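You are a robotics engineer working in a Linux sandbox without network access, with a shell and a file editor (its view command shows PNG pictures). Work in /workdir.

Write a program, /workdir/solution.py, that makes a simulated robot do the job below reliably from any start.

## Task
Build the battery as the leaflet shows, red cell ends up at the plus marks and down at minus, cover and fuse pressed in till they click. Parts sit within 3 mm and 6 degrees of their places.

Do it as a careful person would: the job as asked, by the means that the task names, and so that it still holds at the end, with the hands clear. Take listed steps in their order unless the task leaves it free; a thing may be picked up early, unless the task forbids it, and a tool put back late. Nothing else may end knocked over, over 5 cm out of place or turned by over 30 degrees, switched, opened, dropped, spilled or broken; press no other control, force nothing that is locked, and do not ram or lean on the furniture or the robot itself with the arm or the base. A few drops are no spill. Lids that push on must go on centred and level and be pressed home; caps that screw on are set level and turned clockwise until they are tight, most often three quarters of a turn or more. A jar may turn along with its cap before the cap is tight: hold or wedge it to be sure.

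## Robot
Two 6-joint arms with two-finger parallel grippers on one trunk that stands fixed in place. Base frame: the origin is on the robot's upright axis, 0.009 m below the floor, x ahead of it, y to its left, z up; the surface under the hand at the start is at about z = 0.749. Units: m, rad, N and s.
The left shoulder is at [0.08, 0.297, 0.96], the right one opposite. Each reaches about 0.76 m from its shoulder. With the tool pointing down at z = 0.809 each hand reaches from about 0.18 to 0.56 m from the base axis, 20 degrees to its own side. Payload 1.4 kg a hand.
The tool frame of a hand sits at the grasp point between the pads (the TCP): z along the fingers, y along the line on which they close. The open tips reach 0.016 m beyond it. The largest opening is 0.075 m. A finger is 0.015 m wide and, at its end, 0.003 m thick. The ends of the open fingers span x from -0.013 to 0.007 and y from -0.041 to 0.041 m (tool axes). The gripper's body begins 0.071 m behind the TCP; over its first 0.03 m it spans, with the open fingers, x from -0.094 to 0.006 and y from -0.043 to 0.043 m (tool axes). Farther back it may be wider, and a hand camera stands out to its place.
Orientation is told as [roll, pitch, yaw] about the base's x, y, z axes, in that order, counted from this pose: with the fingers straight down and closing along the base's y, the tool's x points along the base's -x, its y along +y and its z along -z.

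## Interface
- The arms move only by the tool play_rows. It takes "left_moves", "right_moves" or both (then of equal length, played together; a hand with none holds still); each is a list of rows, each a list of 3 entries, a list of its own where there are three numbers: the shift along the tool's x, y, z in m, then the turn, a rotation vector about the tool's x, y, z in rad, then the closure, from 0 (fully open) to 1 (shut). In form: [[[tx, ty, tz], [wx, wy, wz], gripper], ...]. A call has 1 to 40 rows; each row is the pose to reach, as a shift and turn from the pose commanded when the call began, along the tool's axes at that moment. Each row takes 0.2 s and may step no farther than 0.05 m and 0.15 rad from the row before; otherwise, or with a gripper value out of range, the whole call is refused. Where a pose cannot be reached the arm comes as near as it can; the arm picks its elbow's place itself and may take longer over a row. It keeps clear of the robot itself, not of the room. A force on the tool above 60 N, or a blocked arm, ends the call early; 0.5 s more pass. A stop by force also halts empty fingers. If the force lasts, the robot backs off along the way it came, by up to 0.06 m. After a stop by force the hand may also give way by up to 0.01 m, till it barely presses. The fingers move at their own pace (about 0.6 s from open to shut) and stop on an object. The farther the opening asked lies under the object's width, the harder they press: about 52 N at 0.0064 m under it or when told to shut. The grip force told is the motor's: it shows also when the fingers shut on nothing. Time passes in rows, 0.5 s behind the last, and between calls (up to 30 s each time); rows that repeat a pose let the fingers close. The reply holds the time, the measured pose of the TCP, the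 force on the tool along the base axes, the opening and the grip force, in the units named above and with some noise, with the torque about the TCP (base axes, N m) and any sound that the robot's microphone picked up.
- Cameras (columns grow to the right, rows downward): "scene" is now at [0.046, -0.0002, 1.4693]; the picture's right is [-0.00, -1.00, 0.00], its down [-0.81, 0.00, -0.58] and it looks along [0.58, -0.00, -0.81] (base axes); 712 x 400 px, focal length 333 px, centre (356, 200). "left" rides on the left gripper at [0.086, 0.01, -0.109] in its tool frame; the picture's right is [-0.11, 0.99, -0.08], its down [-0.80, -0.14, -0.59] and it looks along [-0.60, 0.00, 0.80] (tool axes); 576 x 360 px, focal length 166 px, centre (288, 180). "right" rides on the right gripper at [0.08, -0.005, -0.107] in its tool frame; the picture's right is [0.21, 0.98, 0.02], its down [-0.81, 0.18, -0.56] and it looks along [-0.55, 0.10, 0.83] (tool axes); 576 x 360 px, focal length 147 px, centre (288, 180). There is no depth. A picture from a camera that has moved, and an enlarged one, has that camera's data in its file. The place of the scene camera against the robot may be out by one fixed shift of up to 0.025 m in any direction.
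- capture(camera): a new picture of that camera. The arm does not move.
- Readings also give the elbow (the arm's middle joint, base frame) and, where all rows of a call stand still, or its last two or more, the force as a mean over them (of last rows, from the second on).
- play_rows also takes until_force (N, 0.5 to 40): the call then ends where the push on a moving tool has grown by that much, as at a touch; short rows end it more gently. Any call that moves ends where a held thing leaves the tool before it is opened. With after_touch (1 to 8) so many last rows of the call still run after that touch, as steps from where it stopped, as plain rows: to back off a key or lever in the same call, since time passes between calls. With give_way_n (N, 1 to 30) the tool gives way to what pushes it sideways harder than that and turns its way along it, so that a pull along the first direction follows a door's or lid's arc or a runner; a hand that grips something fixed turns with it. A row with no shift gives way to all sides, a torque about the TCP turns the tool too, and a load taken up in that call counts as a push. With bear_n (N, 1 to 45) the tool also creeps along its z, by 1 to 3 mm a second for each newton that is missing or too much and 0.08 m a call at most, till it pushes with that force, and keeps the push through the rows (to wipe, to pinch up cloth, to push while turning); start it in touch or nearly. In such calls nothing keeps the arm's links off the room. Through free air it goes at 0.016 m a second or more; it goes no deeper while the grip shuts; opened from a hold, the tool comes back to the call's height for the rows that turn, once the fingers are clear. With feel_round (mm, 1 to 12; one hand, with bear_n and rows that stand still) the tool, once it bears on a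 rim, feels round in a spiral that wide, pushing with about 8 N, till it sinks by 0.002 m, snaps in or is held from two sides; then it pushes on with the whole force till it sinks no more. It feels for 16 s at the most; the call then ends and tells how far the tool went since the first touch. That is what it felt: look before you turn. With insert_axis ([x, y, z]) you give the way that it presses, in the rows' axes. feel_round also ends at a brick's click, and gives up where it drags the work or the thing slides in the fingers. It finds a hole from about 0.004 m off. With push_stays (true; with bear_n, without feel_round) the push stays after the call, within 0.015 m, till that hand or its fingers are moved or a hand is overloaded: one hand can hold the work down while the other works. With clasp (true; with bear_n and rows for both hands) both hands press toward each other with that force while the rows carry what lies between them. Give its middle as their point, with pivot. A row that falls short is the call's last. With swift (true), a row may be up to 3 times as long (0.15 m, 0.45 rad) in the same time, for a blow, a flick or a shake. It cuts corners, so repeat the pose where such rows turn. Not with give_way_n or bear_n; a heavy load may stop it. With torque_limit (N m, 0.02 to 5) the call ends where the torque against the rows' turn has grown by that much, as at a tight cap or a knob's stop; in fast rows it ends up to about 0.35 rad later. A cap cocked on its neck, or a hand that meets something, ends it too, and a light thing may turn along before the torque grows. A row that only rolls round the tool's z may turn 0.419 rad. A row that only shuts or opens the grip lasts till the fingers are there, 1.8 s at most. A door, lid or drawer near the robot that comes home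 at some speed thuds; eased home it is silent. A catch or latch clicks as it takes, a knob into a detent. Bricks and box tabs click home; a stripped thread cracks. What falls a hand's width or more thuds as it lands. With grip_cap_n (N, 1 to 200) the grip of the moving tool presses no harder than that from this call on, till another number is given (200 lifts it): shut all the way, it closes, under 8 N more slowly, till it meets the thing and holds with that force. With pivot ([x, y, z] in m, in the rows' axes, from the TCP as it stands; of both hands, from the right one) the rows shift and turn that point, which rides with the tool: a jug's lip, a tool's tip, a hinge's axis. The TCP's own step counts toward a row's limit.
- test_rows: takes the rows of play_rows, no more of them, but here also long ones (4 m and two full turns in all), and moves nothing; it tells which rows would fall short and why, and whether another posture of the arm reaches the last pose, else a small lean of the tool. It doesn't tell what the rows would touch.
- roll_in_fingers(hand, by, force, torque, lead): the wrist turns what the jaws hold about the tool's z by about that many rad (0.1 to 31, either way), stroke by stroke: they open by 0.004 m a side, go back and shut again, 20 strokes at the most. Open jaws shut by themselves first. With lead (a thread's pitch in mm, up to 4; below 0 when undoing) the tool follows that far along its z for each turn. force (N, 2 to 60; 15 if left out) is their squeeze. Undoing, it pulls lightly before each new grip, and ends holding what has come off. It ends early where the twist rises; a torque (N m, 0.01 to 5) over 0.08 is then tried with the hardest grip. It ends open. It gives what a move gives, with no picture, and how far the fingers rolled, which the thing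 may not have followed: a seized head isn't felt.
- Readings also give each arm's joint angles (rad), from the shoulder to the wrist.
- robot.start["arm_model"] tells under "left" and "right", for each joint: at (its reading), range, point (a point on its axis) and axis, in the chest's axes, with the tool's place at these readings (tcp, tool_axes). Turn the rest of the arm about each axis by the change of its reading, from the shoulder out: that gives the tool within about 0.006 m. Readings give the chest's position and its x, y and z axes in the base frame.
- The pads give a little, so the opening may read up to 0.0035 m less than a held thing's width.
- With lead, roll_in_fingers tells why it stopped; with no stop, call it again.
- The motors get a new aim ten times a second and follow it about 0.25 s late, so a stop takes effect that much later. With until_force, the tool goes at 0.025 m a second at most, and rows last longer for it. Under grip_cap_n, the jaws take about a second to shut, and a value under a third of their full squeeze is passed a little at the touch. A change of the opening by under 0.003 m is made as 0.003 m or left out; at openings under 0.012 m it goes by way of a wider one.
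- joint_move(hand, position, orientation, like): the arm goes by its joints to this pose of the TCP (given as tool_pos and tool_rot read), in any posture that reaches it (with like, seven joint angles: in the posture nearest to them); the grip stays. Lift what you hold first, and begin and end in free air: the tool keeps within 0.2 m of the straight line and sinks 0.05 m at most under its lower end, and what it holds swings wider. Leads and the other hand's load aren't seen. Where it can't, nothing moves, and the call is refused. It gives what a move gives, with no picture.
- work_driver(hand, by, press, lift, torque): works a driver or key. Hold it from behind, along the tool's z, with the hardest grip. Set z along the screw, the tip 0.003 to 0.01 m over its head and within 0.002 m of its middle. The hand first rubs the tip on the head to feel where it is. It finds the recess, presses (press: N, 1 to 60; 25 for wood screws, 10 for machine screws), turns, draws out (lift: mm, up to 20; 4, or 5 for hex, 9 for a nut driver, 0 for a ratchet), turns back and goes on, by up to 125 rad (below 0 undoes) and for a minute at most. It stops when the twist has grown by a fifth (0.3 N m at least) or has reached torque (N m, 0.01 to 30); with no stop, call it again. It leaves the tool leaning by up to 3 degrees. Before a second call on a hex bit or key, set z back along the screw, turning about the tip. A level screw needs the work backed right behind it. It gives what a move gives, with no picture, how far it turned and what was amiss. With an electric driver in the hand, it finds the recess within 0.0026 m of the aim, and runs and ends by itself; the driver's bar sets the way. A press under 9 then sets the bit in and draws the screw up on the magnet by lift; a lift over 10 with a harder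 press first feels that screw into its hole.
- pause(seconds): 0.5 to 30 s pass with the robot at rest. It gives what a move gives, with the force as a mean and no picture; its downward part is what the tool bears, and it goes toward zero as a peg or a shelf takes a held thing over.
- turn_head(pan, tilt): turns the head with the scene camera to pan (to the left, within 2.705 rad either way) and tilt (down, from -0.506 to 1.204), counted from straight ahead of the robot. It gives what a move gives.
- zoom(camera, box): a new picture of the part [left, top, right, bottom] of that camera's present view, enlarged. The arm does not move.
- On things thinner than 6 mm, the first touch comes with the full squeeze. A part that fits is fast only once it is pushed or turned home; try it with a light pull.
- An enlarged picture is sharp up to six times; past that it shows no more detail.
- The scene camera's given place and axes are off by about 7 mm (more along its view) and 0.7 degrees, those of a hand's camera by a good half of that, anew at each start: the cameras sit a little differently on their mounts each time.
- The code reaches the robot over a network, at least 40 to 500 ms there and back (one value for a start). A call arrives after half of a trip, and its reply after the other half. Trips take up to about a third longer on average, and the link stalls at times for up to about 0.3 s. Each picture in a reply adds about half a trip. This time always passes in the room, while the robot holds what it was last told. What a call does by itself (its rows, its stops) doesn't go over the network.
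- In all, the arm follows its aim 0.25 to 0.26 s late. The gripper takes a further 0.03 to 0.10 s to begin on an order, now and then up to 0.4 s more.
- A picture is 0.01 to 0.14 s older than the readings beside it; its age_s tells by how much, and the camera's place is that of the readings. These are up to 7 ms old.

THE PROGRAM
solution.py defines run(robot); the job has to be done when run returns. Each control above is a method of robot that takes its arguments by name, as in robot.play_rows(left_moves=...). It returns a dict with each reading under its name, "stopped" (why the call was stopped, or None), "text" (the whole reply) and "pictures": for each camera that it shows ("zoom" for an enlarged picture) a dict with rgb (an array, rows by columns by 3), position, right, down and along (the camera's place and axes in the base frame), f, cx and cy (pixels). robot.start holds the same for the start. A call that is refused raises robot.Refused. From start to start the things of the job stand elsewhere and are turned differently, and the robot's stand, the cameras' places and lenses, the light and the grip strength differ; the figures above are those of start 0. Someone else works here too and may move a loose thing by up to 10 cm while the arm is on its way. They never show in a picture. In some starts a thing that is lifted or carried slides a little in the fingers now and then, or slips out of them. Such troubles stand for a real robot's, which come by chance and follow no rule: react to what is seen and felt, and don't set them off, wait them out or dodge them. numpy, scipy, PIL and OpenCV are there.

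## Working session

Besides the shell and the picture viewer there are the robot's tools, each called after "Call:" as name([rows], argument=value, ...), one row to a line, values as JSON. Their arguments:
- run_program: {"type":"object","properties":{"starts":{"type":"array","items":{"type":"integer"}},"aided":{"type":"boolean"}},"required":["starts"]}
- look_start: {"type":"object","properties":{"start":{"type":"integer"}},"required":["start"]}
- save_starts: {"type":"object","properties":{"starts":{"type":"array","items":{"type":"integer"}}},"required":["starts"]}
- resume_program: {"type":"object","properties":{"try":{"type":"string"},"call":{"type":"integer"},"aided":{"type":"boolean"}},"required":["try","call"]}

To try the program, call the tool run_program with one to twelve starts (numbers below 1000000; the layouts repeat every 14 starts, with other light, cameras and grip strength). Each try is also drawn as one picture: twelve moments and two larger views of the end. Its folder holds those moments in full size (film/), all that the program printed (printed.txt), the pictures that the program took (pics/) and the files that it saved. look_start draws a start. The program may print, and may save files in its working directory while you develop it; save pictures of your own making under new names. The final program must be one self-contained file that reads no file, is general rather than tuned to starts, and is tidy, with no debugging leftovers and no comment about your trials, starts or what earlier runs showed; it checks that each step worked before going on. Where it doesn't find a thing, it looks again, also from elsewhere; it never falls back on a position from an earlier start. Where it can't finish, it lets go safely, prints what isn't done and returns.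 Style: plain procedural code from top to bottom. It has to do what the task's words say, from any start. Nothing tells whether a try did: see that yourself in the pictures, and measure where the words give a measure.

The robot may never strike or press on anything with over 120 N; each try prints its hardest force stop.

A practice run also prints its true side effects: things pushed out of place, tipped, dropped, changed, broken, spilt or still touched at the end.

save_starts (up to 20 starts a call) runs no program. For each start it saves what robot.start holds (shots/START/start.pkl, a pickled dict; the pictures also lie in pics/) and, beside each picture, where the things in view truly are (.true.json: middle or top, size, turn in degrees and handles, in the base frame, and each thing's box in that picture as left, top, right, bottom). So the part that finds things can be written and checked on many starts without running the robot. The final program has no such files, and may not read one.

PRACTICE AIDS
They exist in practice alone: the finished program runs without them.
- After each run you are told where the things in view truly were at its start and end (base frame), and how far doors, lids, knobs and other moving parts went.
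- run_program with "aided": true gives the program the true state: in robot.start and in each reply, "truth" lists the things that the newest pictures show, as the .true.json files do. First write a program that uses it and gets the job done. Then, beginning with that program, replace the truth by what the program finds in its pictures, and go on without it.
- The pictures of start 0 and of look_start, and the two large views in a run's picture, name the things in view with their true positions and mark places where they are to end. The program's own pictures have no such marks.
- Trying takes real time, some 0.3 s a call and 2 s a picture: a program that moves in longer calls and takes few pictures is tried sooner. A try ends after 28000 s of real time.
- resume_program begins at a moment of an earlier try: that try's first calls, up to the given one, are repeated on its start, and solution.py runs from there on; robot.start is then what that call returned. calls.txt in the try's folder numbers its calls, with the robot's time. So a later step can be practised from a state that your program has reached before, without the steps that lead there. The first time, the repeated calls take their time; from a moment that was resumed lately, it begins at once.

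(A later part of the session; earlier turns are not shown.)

```bash
cd /workdir && cat src/1_geometry.py src/2_motion.py
```

```text
"""Builds the e-bike battery of the leaflet: ten cells, spacer, contact board, cover and fuse.

The kit board is drawn into easy reach by its handles and pushed back at the end. Its printed label
serves to calibrate the cameras and the arms. Every part is measured before it is taken, again in the
fingers, and once more in its place.

Shapes of the kit are given in its own millimetres and scaled by what is measured; all else is in
metres and radians in the base frame. A pose is a pair (position, rotation matrix).
"""
import functools
import itertools

import cv2
import numpy as np
from scipy.optimize import least_squares
from scipy.spatial import ConvexHull
from scipy.spatial.transform import Rotation

# ---------------------------------------------------------------- the robot

SIDE = {"left": 1.0, "right": -1.0}
OTHER = {"left": "right", "right": "left"}
UP = np.array([0.0, 0.0, 1.0])
DOWN = np.diag([-1.0, 1.0, -1.0])
UPPER_ARM, FOREARM, WRIST, CRANK = 0.264, 0.2523, 0.074, 0.2402
WRIST_IN_TOOL = np.array([-0.044, 0.0, -0.1663])
JOINT_LOW = np.array([-2.5, -1.5, 0.6, -1.48, -1.45, -1.98])
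JOINT_HIGH = np.array([2.5, 2.0, 2.9, 1.48, 1.45, 1.98])
JOINT_STIFFNESS = np.array([80.0, 80.0, 80.0, 10.0, 10.0, 10.0])
USUAL_TERMS = np.array([[0, -0.006, 0.002, 0, 0, 0], [0, 0.0003, 0.0015, 0.011, 0.02, 0]])
FULL_OPENING = 0.075
WORK_HEIGHT = 0.757    # roughly; the hands' cameras measure it
TIP = np.array([0.0, 0.0, 0.017])

ARM = {}    # for each hand: its aim, its readings and its calibration
KIT = {}    # the board's pose and scale, the scene camera, and what is known of the parts


# ---------------------------------------------------------------- geometry

def rx(a):
    c, s = np.cos(a), np.sin(a)
    return np.array([[1, 0, 0], [0, c, -s], [0, s, c]])


def ry(a):
    c, s = np.cos(a), np.sin(a)
    return np.array([[c, 0, s], [0, 1, 0], [-s, 0, c]])


def rz(a):
    c, s = np.cos(a), np.sin(a)
    return np.array([[c, -s, 0], [s, c, 0], [0, 0, 1]])


def turn(vector):
    return cv2.Rodrigues(np.array(vector, float))[0]


def turn_vector(R):
    return Rotation.from_matrix(R).as_rotvec()


def norm(v):
    return float(np.linalg.norm(v))


def unit(v):
    return np.asarray(v, float) / max(norm(v), 1e-12)


def wrap(a, period=2 * np.pi):
    return (a + period / 2) % period - period / 2


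def heading(v):
    return np.arctan2(v[1], v[0])


def compose(a, b):
    return a[0] + a[1] @ b[0], a[1] @ b[1]


def invert(a):
    return -a[1].T @ a[0], a[1].T


def shifted(pose, by):
    return pose[0] + by, pose[1]


def between(a, b, t):
    return a[0] + t * (b[0] - a[0]), a[1] @ turn(t * turn_vector(a[1].T @ b[1]))


def tool_axes(bearing, lean=0.0, roll=0.0):
    """Fingers down, leaning so that they point toward the bearing, and rolled about their own line."""
    return rz(bearing) @ ry(-lean) @ rz(roll) @ DOWN


def shoulder(hand):
    return np.array([0.06, 0.3 * SIDE[hand], 0.96])


def forward(hand, q):
    a, b, c = q[1], q[1] + q[2] - CRANK, q[1] + q[2] + q[3]
    out = 0.02 + UPPER_ARM * np.sin(a) + FOREARM * np.sin(b) + WRIST * np.sin(c)
    up = UPPER_ARM * np.cos(a) + FOREARM * np.cos(b) + WRIST * np.cos(c)
    R = rz(q[0]) @ ry(c) @ rx(q[4]) @ rz(q[5])
    return shoulder(hand) + rz(q[0]) @ [out, 0, up] - R @ WRIST_IN_TOOL, R


def inverse(hand, pose):
    """Joint angles for a pose; beyond the reach they come out with a straight elbow."""
    w = pose[0] + pose[1] @ WRIST_IN_TOOL - shoulder(hand)
    bearing = heading(w)
    M = rz(-bearing) @ pose[1]
    c = np.arctan2(M[0, 2], M[2, 2]) % (2 * np.pi)
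    M = ry(-c) @ M
    out, up = np.hypot(w[0], w[1]) - 0.02 - WRIST * np.sin(c), w[2] - WRIST * np.cos(c)
    bend = np.arccos(np.clip((out ** 2 + up ** 2 - UPPER_ARM ** 2 - FOREARM ** 2) / (2 * UPPER_ARM * FOREARM), -1, 1))
    a = np.arctan2(out, up) - np.arctan2(FOREARM * np.sin(bend), UPPER_ARM + FOREARM * np.cos(bend))
    return np.array([bearing, a, bend + CRANK, c - a - bend - CRANK,
                     np.arctan2(-M[1, 2], M[2, 2]), np.arctan2(-M[0, 1], M[0, 0])])


def joint_margin(q):
    return min((q - JOINT_LOW).min(), (JOINT_HIGH - q).min())


def jacobian(hand, q, point=(0, 0, 0)):
    """Shift of a point given in the tool frame, and turn of the tool, for each joint (6 x 6)."""
    p, R = forward(hand, q)
    columns = []
    for d in np.eye(6) * 1e-5:
        p1, R1 = forward(hand, q + d)
        W = R1 @ R.T
        columns.append(np.r_[p1 - p + (R1 - R) @ point, W[2, 1], W[0, 2], W[1, 0]] / 1e-5)
    return np.array(columns).T


def weight_torques(q):
    c = q[1] + q[2] + q[3]
    hand = 0.5 * (ry(c) @ rx(q[4]))[:, 2]
    pitch = 0.96 * np.sin(c) + hand[0]
    elbow = pitch + 4.9 * np.sin(q[1] + q[2] - CRANK)
    return np.array([0, elbow + 8.2 * np.sin(q[1]), elbow, pitch, -hand[1] * np.cos(c), 0])


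def joint_error(terms, q):
    """How far the links lie from the motors' readings: zero offsets, and give under weight."""
    return terms[0] + terms[1] * weight_torques(q)


def true_pose(hand, q=None):
    arm = ARM[hand]
    q = arm["q"] if q is None else q
    return forward(hand, q + joint_error(arm["terms"], q) + arm["local"])


def motor_angles(hand, pose):
    arm = ARM[hand]
    q = inverse(hand, pose) - arm["local"]
    return q - joint_error(arm["terms"], q - arm["terms"][0])


def reachable(hand, pose):
    return joint_margin(motor_angles(hand, pose)) > 0


# ---------------------------------------------------------------- moving

def take_readings(reply):
    KIT["clicks"] += any(sound in str(reply.get("heard")) for sound in ("click", "snap"))
    for hand, arm in ARM.items():
        R = Rotation.from_euler("xyz", reply[hand + "_tool_rot"]).as_matrix() @ DOWN
        arm["q"] = inverse(hand, (np.array(reply[hand + "_tool_pos"]), R))
        arm["width"] = reply[hand + "_width"]
        arm["force"] = np.array(reply[hand + "_wrist_force"])


def set_up(robot):
    KIT.clear()
    KIT.update(scale=0.001, f=robot.start["pictures"]["scene"]["f"], board=(WORK_HEIGHT * UP, np.eye(3)),
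               loose=[], built=[], failed=[], clicks=0)
    for hand in SIDE:
        model, picture = robot.start["arm_model"][hand], robot.start["pictures"][hand]
        pose = np.add(model["tcp"], robot.start["chest position"]), Rotation.from_matrix(model["tool_axes"]).as_matrix().T
        ARM[hand] = {"aim": inverse(hand, pose), "opening": FULL_OPENING, "f": picture["f"],
                     "mount": compose(invert(pose), camera_pose(picture)), "mount_error": np.zeros(6),
                     "terms": USUAL_TERMS, "local": np.zeros(6), "moves": np.zeros(6), "tips": [], "sightings": [],
                     "lag": np.array([0.006, 0.003, 0.0175, 0.02, 0.018, 0.0145]),
                     "sag": np.array([0, 0.004, 0.003, 0, 0, 0])}
    take_readings(robot.start)


def joint_lag(hand, q):
    """How far friction keeps each joint behind its aim."""
    return ARM[hand]["lag"] + [0, 0.0027 * abs(weight_torques(q)[1]), 0, 0, 0, 0]


def renew_aim(robot, hand):
    """Gives the arm an absolute aim, from which the relative rows can be counted."""
    arm = ARM[hand]
    for rise in (0.0, 0.01, 0.03):
        p, R = shifted(forward(hand, np.clip(arm["q"] - arm["sag"], JOINT_LOW - 0.04, JOINT_HIGH + 0.04)), rise * UP)
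        try:
            reply = robot.joint_move(hand=hand, position=p.tolist(),
                                     orientation=Rotation.from_matrix(R @ DOWN).as_euler("xyz").tolist())
        except robot.Refused:
            continue
        arm["aim"] = inverse(hand, (p, R))
        return take_readings(reply)
    arm["aim"] = arm["q"] - arm["sag"]


def play(robot, aims):
    """Plays a list of joint aims for one or both hands. Tells if they ran to their end."""
    poses = {hand: [forward(hand, ARM[hand]["aim"])] for hand in aims}
    for row in zip(*aims.values()):
        ends = {hand: (poses[hand][-1], forward(hand, np.clip(q, JOINT_LOW - [0, 0, 0.15, 0.045, 0.07, 0.07], JOINT_HIGH + 0.045)))
                for hand, q in zip(aims, row)}
        n = 1 + int(max(max(norm(b[0] - a[0]) / 0.049, norm(turn_vector(a[1].T @ b[1])) / 0.148) for a, b in ends.values()))
        for hand, (a, b) in ends.items():
            poses[hand] += [between(a, b, (i + 1) / n) for i in range(n)]
    for first in range(0, len(next(iter(poses.values()))) - 1, 40):
        moves = {}
        for hand, path in poses.items():
            closure = float(np.clip(1 - ARM[hand]["opening"] / FULL_OPENING, 0, 1))
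            part = path[first + 1:first + 41]
            steps = [compose(invert(path[first]), pose) for pose in part]
            moves[hand + "_moves"] = [[p.tolist(), turn_vector(R).tolist(), closure] for p, R in steps]
            ARM[hand]["aim"] = inverse(hand, part[-1])
        reply = robot.play_rows(**moves)
        take_readings(reply)
        if reply["stopped"] or "out of reach" in reply["text"]:
            print("A move was stopped:", reply["stopped"] or "out of reach")
            for hand in aims:
                renew_aim(robot, hand)
            return False
    return True


def lead_friction(hand, path):
    """Aims that make the joints follow the path in spite of their friction, and each joint's last way."""
    arm = ARM[hand]
    path = np.array(path)
    ways, aims = np.zeros_like(path), path.copy()
    for j, least in enumerate((0.0015, 0.004, 0.004, 0.003, 0.003, 0.003)):
        way, mark = 0.0, path[0, j]
        for k in range(1, len(path)):
            if way * (path[k, j] - mark) > 0:
                mark = path[k, j]
            else:
                ahead = path[k:, j] - mark
                far = ahead[np.abs(ahead) > least]
                if len(far) and np.sign(far[0]) != way and np.abs(ahead[:2]).max() > least:
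                    way = np.sign(far[0])
                    aims[k, j] = mark + way * max(abs(ahead[0]), min(1.5 * (way * ahead).max(), 3 * least))
            ways[k, j] = way
    ways[0] = ways[1]
    aims = [q + way * joint_lag(hand, q) - arm["sag"] for q, way in zip([*aims, path[-1]], [*ways, ways[-1]])]
    return aims + aims[-1:], ways[-1]


def glide(robot, routes, speed=0.2, free=True):
    """Takes one or both hands smoothly along lists of motor angles. In free air the friction is learnt."""
    routes = {hand: np.array([ARM[hand]["q"], *route]) for hand, route in routes.items()}
    lengths = {}
    for hand, route in routes.items():
        poses = [forward(hand, q) for q in route]
        lengths[hand] = np.cumsum([0] + [max(norm(b[0] - a[0]), 0.33 * norm(turn_vector(a[1].T @ b[1])), 1e-6)
                                         for a, b in zip(poses, poses[1:])])
    n = 1 + int(max(s[-1] for s in lengths.values()) / (0.2 * speed))
    pace = np.ones(n) if n < 2 else np.r_[0.5, np.ones(n - 1), 0.6, 0.25]
    share = np.r_[0, np.cumsum(pace) / pace.sum()]
    aims, ways, paths = {}, {}, {}
    for hand, route in routes.items():
        paths[hand] = np.array([np.interp(share * lengths[hand][-1], lengths[hand], column) for column in route.T]).T
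        aims[hand], ways[hand] = lead_friction(hand, paths[hand])
    if not play(robot, aims):
        return False
    for hand, path in paths.items():
        arm = ARM[hand]
        ran = free & (np.abs(path[-1] - path[max(0, len(path) - 5)]) > 0.02)
        error = np.clip(arm["q"] - path[-1], -0.012, 0.012) * ran * np.maximum(0.07, 1 / (arm["moves"] + 3))
        arm["lag"] -= error * ways[hand]
        arm["sag"] += error * [0.3, 1, 1, 0.7, 0.3, 0.3]
        arm["moves"] += ran
        print("glide", hand, ((arm["q"] - path[-1]) * 1000).round(), ((forward(hand, arm["q"])[0] - forward(hand, path[-1])[0]) * 1000).round(1), ways[hand], arm["force"], arm["width"])  # DEV
    return True


def straight(hand, poses):
    """Motor angles along straight lines from the present pose through the given ones."""
    route = []
    for a, b in zip([true_pose(hand), *poses], poses):
        n = 1 + int(max(norm(b[0] - a[0]) / 0.02, norm(turn_vector(a[1].T @ b[1])) / 0.15))
        route += [np.clip(motor_angles(hand, between(a, b, (i + 1) / n)), JOINT_LOW, JOINT_HIGH) for i in range(n)]
    return route


def move(robot, hand, *poses, speed=0.1, free=True):
    return glide(robot, {hand: straight(hand, poses)}, speed, free)


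def set_opening(robot, hand, opening):
    ARM[hand]["opening"] = opening
    play(robot, {hand: [ARM[hand]["aim"]] * 3})
    return ARM[hand]["width"]


def rest_pose(hand):
    """Beside the board, with the hand's camera looking over it from under the fingers."""
    return np.array([0.31, 0.44 * SIDE[hand], 0.99]), tool_axes(-0.65 * SIDE[hand], 0.62)


def rest_angles(hand):
    return motor_angles(hand, rest_pose(hand))


def shortfall(hand, goal, points):
    """What points of the tool lack of their places at the goal, and how each joint moves them."""
    p, R = true_pose(hand)
    return goal[0] - p + points @ (goal[1] - R).T, np.array([jacobian(hand, ARM[hand]["q"], point)[:3] for point in points])


def trim(robot, hand, goal, points, tolerance):
    """Turns the wrist till a swing of the shoulder alone would bring the points to the goal. Tells if any turn was needed.

    Small moves of all joints at once are not precise; the wrist's alone are.
    """
    for attempt in range(7):
        miss, J = shortfall(hand, goal, points)
        swing = J[:, :2, 1] / J[:, 2, 1].mean()
        miss = (miss[:, :2] - swing * miss[:, 2].mean()).ravel() / np.sqrt(len(points))
        J = (J[:, :2, 3:] - swing[..., None] * J[:, 2, 3:].mean(0)).reshape(-1, 3) / np.sqrt(len(points))
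        step = np.linalg.solve(J.T @ J + np.diag([1e-4, 1e-4, 2e-4]), J.T @ miss)
        step = np.sign(step) * np.maximum(np.abs(step), 0.0031) * (np.abs(step) * np.linalg.norm(J, axis=0) > 0.5 * tolerance)
        print("trim", hand, round(norm(miss) * 1000, 2), (step * 1000).round(1), (ARM[hand]["q"] * 1000).round(1))  # DEV
        if norm(miss) < tolerance * (1 + 0.1 * attempt) or not step.any():
            break
        if not play(robot, {hand: lead_friction(hand, [ARM[hand]["q"], ARM[hand]["q"] + np.r_[0, 0, 0, step]])[0]}):
            break
    return attempt > 0


def strain(hand, force, point=TIP):
    """How far the joints' aims must lie ahead for the point of the tool to push with this force."""
    return jacobian(hand, inverse(hand, true_pose(hand)), point)[:3].T @ force / JOINT_STIFFNESS


def bear(robot, hand, force, point=TIP, rub=0.0):
    """Pushes down with so many newtons, rubbing round with a sideways force if asked."""
    arm = ARM[hand]
    aim = arm["q"] - arm["sag"] + strain(hand, -force * UP, point)
    aims = list(np.linspace(arm["aim"], aim, 5)[1:])
    if rub:
        aims += [aim + rub * min(1, (20 - k) / 6) * (strain(hand, rz(k)[:, 0], point) + [0, 0, 0, 0, 0, 0.02 * np.sin(0.6 * k)]) for k in range(21)]
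    return play(robot, {hand: aims})
```

```bash
cd /workdir && cat src/3_vision.py src/4_calib.py
```

```text
# ---------------------------------------------------------------- cameras and edges

def camera_pose(picture):
    axes = np.c_[picture["right"], picture["down"], picture["along"]]
    return np.array(picture["position"], float), Rotation.from_matrix(axes).as_matrix()


def nudged(pose, x):
    """The pose shifted by x[:3] and turned about itself by x[3:6]."""
    return pose[0] + x[:3], turn(x[3:6]) @ pose[1]


def hand_camera(hand, pose):
    return compose(pose, nudged(ARM[hand]["mount"], ARM[hand]["mount_error"]))


def project(view, points):
    d = (np.asarray(points, float) - view["pose"][0]) @ view["pose"][1]
    return view["centre"] + view["f"] * d[..., :2] / np.maximum(d[..., 2:], 1e-4)


def on_level(view, pixels, z):
    """Where the rays of these pixels meet the height z."""
    flat = (np.asarray(pixels, float) - view["centre"]) / view["f"]
    rays = np.concatenate([flat, np.ones_like(flat[..., :1])], -1) @ view["pose"][1].T
    return view["pose"][0] + rays * (z - view["pose"][0][2]) / np.minimum(rays[..., 2:], -1e-3)


def as_view(picture, camera):
    """A picture with the best known pose of its camera."""
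    view = {"camera": camera, "f": picture["f"], "centre": np.array([picture["cx"], picture["cy"]]),
            "image": cv2.GaussianBlur(picture["rgb"].astype(np.float32), (0, 0), 0.8)}
    if camera == "scene":
        view["pose"] = KIT["camera"]
    else:
        view["q"] = ARM[camera]["q"] = inverse(camera, compose(camera_pose(picture), invert(ARM[camera]["mount"])))
        view["pose"] = hand_camera(camera, true_pose(camera))
    return view


def whole_view(camera, pose=None):
    if camera == "scene":
        return {"pose": KIT["camera"], "f": KIT["f"], "centre": np.array([356.0, 200.0])}
    return {"pose": hand_camera(camera, pose or true_pose(camera)), "f": ARM[camera]["f"], "centre": np.array([288.0, 180.0])}


def look(robot, camera, points):
    """An enlarged picture that holds the given points."""
    view = whole_view(camera)
    size = 2 * view["centre"]
    pixels = project(view, points)
    half = size / 2 * min(1.0, max(1 / 6, *(np.ptp(pixels, axis=0) / size)))
    middle = np.clip((pixels.min(0) + pixels.max(0)) / 2, half, size - half)
    box = [int(round(c)) for c in (*(middle - half), *(middle + half))]
    return as_view(robot.zoom(camera=camera, box=box)["pictures"]["zoom"], camera)


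def look_at(robot, camera, point, detail=2.2):
    """A picture around the point, with about so many pixels to the millimetre."""
    view = whole_view(camera)
    span = view["pose"][1][:, :2] @ view["centre"] / (1000 * detail)
    return look(robot, camera, [point - span, point + span])


def sample(image, pixels):
    at = (pixels - 0.5).astype(np.float32)
    return cv2.remap(image, at[..., 0], at[..., 1], cv2.INTER_LINEAR, borderMode=cv2.BORDER_REPLICATE)


def in_picture(view, pixels, border=2):
    return np.all((pixels > border) & (pixels < np.array(view["image"].shape[1::-1]) - border), axis=-1)


# An outline has a row for each of its points: place, direction (the inside is on its left), and how the
# colour changes from inside to outside (zeros where any change will do).

def circle(x, y, z, radius, n=16, change=(0, 0, 0)):
    a = (np.arange(n) + 0.5) * 2 * np.pi / n
    return np.c_[x + radius * np.cos(a), y + radius * np.sin(a), np.full(n, z), -np.sin(a), np.cos(a), np.zeros(n),
                 np.tile(change, (n, 1))]


def line(a, b, step=4.0, change=(0, 0, 0)):
    a, b = np.array(a, float), np.array(b, float)
    n = max(2, int(norm(b - a) / step))
    return np.c_[a + np.outer((np.arange(n) + 0.5) / n, b - a), np.tile(np.r_[unit(b - a), change], (n, 1))]


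def rectangle(x, y, z, dx, dy, step=4.0, change=(0, 0, 0)):
    c = [(x + dx, y - dy, z), (x + dx, y + dy, z), (x - dx, y + dy, z), (x - dx, y - dy, z)]
    return np.vstack([line(c[i], c[(i + 1) % 4], step, change) for i in range(4)])


def at(pose, millimetres):
    """Points given in a part's own millimetres, in the base frame."""
    return pose[0] + KIT["scale"] * np.asarray(millimetres, float) @ pose[1].T


def within(pose, points):
    """Points of the base frame, in a part's own millimetres."""
    return (points - pose[0]) @ pose[1] / KIT["scale"]


def corners(low, high):
    return np.array(list(itertools.product(*zip(low, high))), float)


def placed(outline, pose):
    return np.c_[at(pose, outline[:, :3]), outline[:, 3:6] @ pose[1].T, outline[:, 6:]]


def traced(view, outline):
    """The outline in the picture: its pixels, and the directions along it and outward across it."""
    pixels = project(view, outline[:, :3])
    along = project(view, outline[:, :3] + 1e-4 * outline[:, 3:6]) - pixels
    along /= np.linalg.norm(along, axis=1, keepdims=True) + 1e-12
    return pixels, along, np.c_[-along[:, 1], along[:, 0]]


def contrast(view, outline, pixels, across):
    """How plainly, from 0 to 1, the outline's edges show at these pixels."""
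    slope = sample(view["image"], pixels + across) - sample(view["image"], pixels - across)
    return np.clip(np.where(outline[:, 6:].any(1), (slope * outline[:, 6:]).sum(-1), np.abs(slope).mean(-1)) / 20, 0, 1)


def best_shift(view, outline, reach):
    """The shift in the picture, within reach, that lays the whole outline best on edges."""
    if len(outline) < 12:
        return np.zeros(2)
    pixels, _, across = traced(view, outline)
    shifts = np.array(list(itertools.product(np.linspace(-reach, reach, 2 * int(reach / 1.35) + 1), repeat=2)))
    scores = contrast(view, outline, pixels + shifts[:, None], 1.5 * across).sum(1)
    return shifts[np.argmax((scores + 3) * (1 - 0.15 * (shifts ** 2).sum(1) / reach ** 2))]


def find_edges(view, outline, seen, reach):
    """Searches across the outline. Gives the edge pixels, their normals and how well each was seen."""
    pixels, along, across = traced(view, outline)
    if reach > 8:
        pixels, reach = pixels + best_shift(view, outline[seen & in_picture(view, pixels)], reach), 5
    offsets = np.arange(-reach - 1.5, reach + 1.6, 0.5)
    grid = pixels[:, None] + offsets[None, :, None] * across[:, None]
    profile = sum(sample(view["image"], grid + k * along[:, None]) for k in (-1.2, 0, 1.2)) / 3
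    slope, offsets, change = profile[:, 2:] - profile[:, :-2], offsets[1:-1], outline[:, 6:9]
    slope = np.where(change.any(1)[:, None], np.einsum("nok,nk->no", slope, change), np.linalg.norm(slope, axis=2) / 1.7)
    peaks = (slope[:, 1:-1] >= slope[:, :-2]) & (slope[:, 1:-1] > slope[:, 2:])
    score = np.sqrt(np.maximum(slope[:, 1:-1] * peaks - 1.0, 0)) * np.exp(-0.5 * (offsets[1:-1] / (0.8 * reach)) ** 2)
    k, i = score.argmax(1) + 1, np.arange(len(outline))
    a, b, c = slope[i, k - 1], slope[i, k], slope[i, k + 1]
    found = offsets[k] + 0.25 * np.clip((a - c) / np.minimum(a - 2 * b + c, -1e-6), -1, 1)
    weight = np.clip((b - 1.5) / 5.0, 0, 1) * (score.max(1) > 0) * in_picture(view, pixels)
    return pixels + found[:, None] * across, across, weight


def fit_edges(model, spread, reaches=(6, 4, 3, 2), start=None):
    """Finds the x, expected within spread of zero, at which model(x) lies on the pictures' edges.

    model(x) lists (view, outline, which of its points can be seen). Gives x, its covariance, which
    points are in sight and which lie on an edge.
    """
    spread = np.array(spread, float)
    x = np.zeros(len(spread)) if start is None else np.array(start, float)
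    for reach in reaches:
        parts = model(x)
        edges = [find_edges(*part, reach) for part in parts]
        shown = np.concatenate([seen & in_picture(view, project(view, outline[:, :3])) for view, outline, seen in parts])
        weight = np.concatenate([e[2] for e in edges]) * shown

        def misses(y):
            return np.concatenate([((project(view, outline[:, :3]) - e[0]) * e[1]).sum(1)
                                   for (view, outline, _), e in zip(model(y), edges)])

        miss = misses(x)
        J = np.stack([(misses(x + d) - miss) / 1e-3 for d in np.diag(spread * 1e-3)], 1)
        step = np.zeros(len(x))
        for width in (1.2, 0.8, 0.5, 0.4, 0.4):
            w = weight / (1 + ((miss + J @ step) / (width * reach)) ** 2) ** 2
            H = J.T @ (J * w[:, None]) + np.eye(len(x))
            step = -np.linalg.solve(H, J.T @ (w * miss) + x / spread)
        x = x + step * spread
    hits = (np.abs(miss + J @ step) < 0.5 * reach) & (weight > 0.2)
    KIT["last_fit"] = (model(x), shown, hits)  # DEV
    return x, np.linalg.inv(H) * np.outer(spread, spread), shown, hits


# ---------------------------------------------------------------- the kit board and the calibration

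POCKETS = [(u, v) for u in (11, -11) for v in (44, 22, 0, -22, -44)]
LABEL_U, BASE_TOP = -72.2, 26.0
BRIGHTER, DARKER = (0.33, 0.33, 0.33), (-0.33, -0.33, -0.33)
LABEL = np.vstack([circle(LABEL_U + u, v + 0.3, 0.7, 9.18, 16, (0, 1, 0)) for u, v in POCKETS]
                  + [rectangle(LABEL_U, 0.3, 0.7, 25.1, 58.1, 5, (-1, 0, 0))])
POCKET_RIMS = np.vstack([circle(u, v, BASE_TOP, 10.1, 16, BRIGHTER) for u, v in POCKETS])
BASE_EDGE = rectangle(0, 0, BASE_TOP, 23.6, 56.7, 4, DARKER)
FRONT_EDGE = line((-140.2, 300, 0.4), (-140.2, -300, 0.4), 10, (0, 0, -1))
FAR_EDGES = np.array([point for point in rectangle(0, 0, 0.4, 138.6, 299.25, 10, (0.7, 0, -0.7)) if point[0] > -138])


def landmarks(view):
    """The board's outlines. Of the pockets' rims only the near halves are sharp; the far ones show a chamfer."""
    near = np.cross(within(KIT["board"], view["pose"][0]) - POCKET_RIMS[:, :3], POCKET_RIMS[:, 3:6])[:, 2] > 0
    return np.vstack([LABEL, POCKET_RIMS[near], BASE_EDGE, FRONT_EDGE] + [FAR_EDGES] * (view["camera"] == "scene"))


def label_guesses(view, board, reach, turns, step):
    """Where the label may be within reach (mm) of its place on the given board: pixels of its corners."""
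    u, v = np.meshgrid(np.arange(-reach - 36, reach + 37, step), np.arange(-reach - 70, reach + 71, step), indexing="ij")
    flat = sample(cv2.GaussianBlur(view["image"][..., 1], (0, 0), 0.8), project(view, at(board, np.stack([u + LABEL_U, v, 0 * u], -1))))
    a, b = np.meshgrid(np.arange(-36, 37, step), np.arange(-70, 71, step), indexing="ij")
    guesses = []
    for size, angle in itertools.product((0.92, 0.96, 1.0, 1.04, 1.08), turns):
        s, t = (a * np.cos(angle) + b * np.sin(angle)) / size, (b * np.cos(angle) - a * np.sin(angle)) / size
        white = (np.abs(s) < 25) & (np.abs(t) < 58)
        for pu, pv in POCKETS:
            white &= np.hypot(s - pu, t - pv) > 9.2
        _, score, _, (j, i) = cv2.minMaxLoc(cv2.matchTemplate(flat, cv2.GaussianBlur(white.astype(np.float32), (0, 0), 0.7), cv2.TM_CCOEFF_NORMED))
        middle = np.array([u[i, 0] + 36 + LABEL_U, v[0, j] + 70, 0])
        guesses.append((score, project(view, at(board, middle + size * corners((-25, -58, 0), (25, 58, 0)) @ rz(angle).T))))
    guesses.sort(key=lambda g: -g[0])
    return [pixels for _, pixels in guesses[:3]]


def locate_camera(view, reach=90, turns=np.radians(np.arange(-12, 13, 3))):
    """The camera's pose against the board, from a rough guess: (pose, covariance, share of edges met)."""
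    spread = np.array([0.02] * 3 + [0.1] * 3)
    board = KIT["board"]
    label, outline = at(board, corners((LABEL_U - 25, -58, 0), (LABEL_U + 25, 58, 0))), placed(landmarks(view), board)
    seen = ~hidden(view["pose"][0], outline[:, :3], solids_of(KIT["built"]))

    def fit(start, reaches):
        x, cover, shown, hits = fit_edges(lambda x: [(dict(view, pose=nudged(view["pose"], x)), outline, seen)],
                                          3 * spread, reaches, start)
        return x, cover, hits.sum() / max(shown.sum(), 200)

    fits = []
    for pixels in label_guesses(view, board, reach, turns, 2.0):
        x = least_squares(lambda x: np.r_[(project(dict(view, pose=nudged(view["pose"], x)), label) - pixels).ravel() / 6,
                                          x / spread], np.zeros(6)).x
        x = fit(x, (8, 6, 4, 3))[0]
        column = np.r_[22 * KIT["scale"] * board[1][:, 1], 0, 0, 0]
        fits += [fit(x + k * column, (4, 3, 2, 2)) for k in range(-2, 3)]
        if max(f[2] for f in fits) > 0.7:
            break
    x, cover, share = max(fits, key=lambda f: f[2])
    return nudged(view["pose"], x), cover, share


def slid(pose, x):
    """The pose shifted by x[:2] and turned by x[2] on the level."""
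    return pose[0] + [x[0], x[1], 0], rz(x[2]) @ pose[1]


def put_board(board):
    """Notes that the board now lies at this pose, and with it all that is on it."""
    change = compose(board, invert(KIT["board"]))
    for part in others(None):
        if on_board(middle_of(part)):
            part["pose"] = compose(change, part["pose"])
    KIT["board"] = board


def find_board(robot):
    """Looks for the label anywhere in front of the robot, and sets the board and the scene camera by it."""
    ahead = np.array([0.5, -0.05, KIT["board"][0][2]]), np.eye(3)
    view = look(robot, "scene", at(ahead, corners((-230, -420, 0), (270, 380, 0))))
    for pixels in label_guesses(view, ahead, 260, np.radians(np.arange(-24, 25, 4)), 2.0):
        points = on_level(view, pixels, ahead[0][2])
        R = rz(heading(points[2] - points[0]) - np.pi / 2)
        rough = at((points.mean(0), R), (-LABEL_U, 0, 0)), R
        put_board(rough)
        camera, _, share = locate_camera(view, 30)
        print("board", share)  # DEV
        if share > 0.55:
            p, R = compose(view["pose"], compose(invert(camera), rough))
            put_board((on_level(view, project(view, p), ahead[0][2]), rz(heading(R[:, 0]))))
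            KIT["camera"] = compose(KIT["board"], compose(invert(rough), camera))
            return True
    return False


FINGER_END = np.array([0.005, 0.001, 0.0153])
TERM_SPREAD = np.array([[0.025, 0.008, 0.008, 0.035, 0.02, 0.05], [0, 0.0005, 0.0015, 0.004, 0.015, 0]])
MOUNT_SPREAD = np.array([0.003] * 3 + [0.007] * 3)
# Poses of the left hand from which its camera sees the label: place, bearing, lean and roll.
LABEL_VIEWS = [((0.34, 0.2, 0.92), -1.0, 0.0, 0.0), ((0.35, 0.05, 0.92), -0.7, 0.3, 0.6), ((0.46, -0.06, 0.93), -0.7, 0.6, 0.9),
               ((0.46, 0.08, 0.93), -1.3, 0.6, 0.0), ((0.42, 0.15, 1.05), -0.4, 0.5, 0.0)]
JOINT_SCATTER = np.array([0.001, 0.001, 0.001, 0.002, 0.003, 0.003])


def sight_fingertips(view, hand):
    """Notes the directions in which the hand's camera sees the ends of its own fingers."""
    arm, pose = ARM[hand], true_pose(hand)
    shade = 2 * view["image"][..., 0] - view["image"][..., 2]
    pixels = np.stack(np.indices(shade.shape)[::-1], -1) + 0.5
    for side in (-1, 1):
        end = (FINGER_END + [0, arm["width"] / 2, 0]) * [1, side, 1]
        tip, behind = project(view, [pose[0] + pose[1] @ end, pose[0] + pose[1] @ (end - [0.002, -0.002 * side, 0.02])])
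        near = np.linalg.norm(pixels - tip, axis=-1) < 0.09 * view["f"]
        dark = pixels[near & (shade < np.percentile(shade[near], (5, 50)).mean())]
        depth = (dark - tip) @ unit(tip - behind)
        if len(dark) > 30 and depth.max() < 0.075 * view["f"]:
            arm["tips"].append((end, (dark[depth > depth.max() - 0.006 * view["f"]].mean(0) - view["centre"]) / view["f"]))


def sight_label(view, hand):
    """Notes where the hand's camera is against the board at these joint angles."""
    pose, cover, share = locate_camera(view)
    print("sight", hand, round(share, 2))  # DEV
    if share > 0.45:
        ARM[hand]["sightings"].append({"q": view["q"], "pose": pose, "cover": cover, "new": True})


def calibrate():
    """Fits the board's place and size, the joints' errors and the cameras' mounts to all that was sighted."""
    origin = KIT["board"][0]
    sightings = [(hand, seen) for hand, arm in ARM.items() for seen in arm["sightings"]]
    arm_spread = np.r_[TERM_SPREAD.ravel(), MOUNT_SPREAD]
    spread = np.r_[0.03, 0.03, 0.03, 0.03, 0.05 if all(seen["new"] for _, seen in sightings) else 0, arm_spread, arm_spread]
    weights = []
    for hand, seen in sightings:
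        J = jacobian(hand, seen["q"], ARM[hand]["mount"][0]) * JOINT_SCATTER
        weights.append(np.linalg.inv(np.linalg.cholesky(2 * seen["cover"] + J @ J.T)))

    def corrected(pose, x):
        return origin + x[:3] + (1 + x[4]) * rz(x[3]) @ (pose[0] - origin), rz(x[3]) @ pose[1]

    def misses(y):
        x, out = y * spread, []
        own = dict(zip(ARM, x[5:].reshape(2, -1)))
        mounts = {hand: nudged(arm["mount"], own[hand][12:]) for hand, arm in ARM.items()}
        for (hand, seen), W in zip(sightings, weights):
            q = seen["q"] + joint_error(USUAL_TERMS + own[hand][:12].reshape(2, 6), seen["q"])
            a, b = compose(forward(hand, q), mounts[hand]), corrected(seen["pose"], x * seen["new"])
            out.append(W @ np.r_[a[0] - b[0], turn_vector(a[1] @ b[1].T)])
        out += [(project({"pose": mounts[hand], "f": 1, "centre": 0}, end) - seen) / 0.002 for hand in ARM for end, seen in ARM[hand]["tips"]]
        return np.concatenate(out + [y])

    y = np.zeros(len(spread))
    for _ in sightings:
        y = least_squares(misses, least_squares(misses, y, loss="soft_l1", f_scale=4).x, loss="cauchy", f_scale=4).x
        errors = np.linalg.norm(misses(y)[:6 * len(sightings)].reshape(-1, 6), axis=1)
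        print("sighting errors", errors.round())  # DEV
        if errors.max() < 14:
            break
        weights[errors.argmax()] *= 0
    x = y * spread
    KIT.update(board=corrected(KIT["board"], x), camera=corrected(KIT["camera"], x), scale=KIT["scale"] * (1 + x[4]))
    for (hand, arm), own in zip(ARM.items(), x[5:].reshape(2, -1)):
        kept = [dict(seen, pose=corrected(seen["pose"], x * seen["new"]), new=False)
                for (whose, seen), W in zip(sightings, weights) if whose == hand and W.any()]
        arm.update(terms=USUAL_TERMS + own[:12].reshape(2, 6), mount_error=own[12:], local=np.zeros(6), sightings=kept)
    print("calibrated", KIT["board"][0], np.degrees(heading(KIT["board"][1][:, 0])).round(2), round(KIT["scale"] * 1000, 4), x[:4])  # DEV


def sight_board(robot, views):
    """Shows the label to each hand's camera from its resting place and from these poses, and calibrates."""
    along = np.array([0.4, 0.6, 0.0]) * (KIT["board"][0] - [0.58, 0.0, 0.0])
    for hand, side in SIDE.items():
        routes = []
        for place, bearing, lean, roll in views:
            poses = [(np.multiply(place, (1, side, 1)) + share * along, tool_axes(side * bearing, lean, side * roll))
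                     for share in (1.0, 0.7, 0.4, 0.0)]
            routes += [[motor_angles(hand, pose)] for pose in poses if reachable(hand, pose)][:1]
        for route in routes + [[rest_angles(hand)]]:
            glide(robot, {hand: route})
            sight_label(look(robot, hand, at(KIT["board"], corners((-130, -100, 0), (60, 100, 0)))), hand)
    calibrate()
    return all(len(arm["sightings"]) >= 3 for arm in ARM.values())


def sight_fingers(robot):
    """Shows each hand's camera its fingers over the bare table."""
    glide(robot, {hand: [motor_angles(hand, (np.array([0.24, 0.27 * side, 0.88]), DOWN))] for hand, side in SIDE.items()})
    for hand, opening in itertools.product(SIDE, (0.02, FULL_OPENING)):
        set_opening(robot, hand, opening)
        p, R = true_pose(hand)
        sight_fingertips(look(robot, hand, p + corners((0, -0.06, -0.01), (0, 0.06, 0.02)) @ R.T), hand)
    glide(robot, {hand: [rest_angles(hand)] for hand in SIDE})
```

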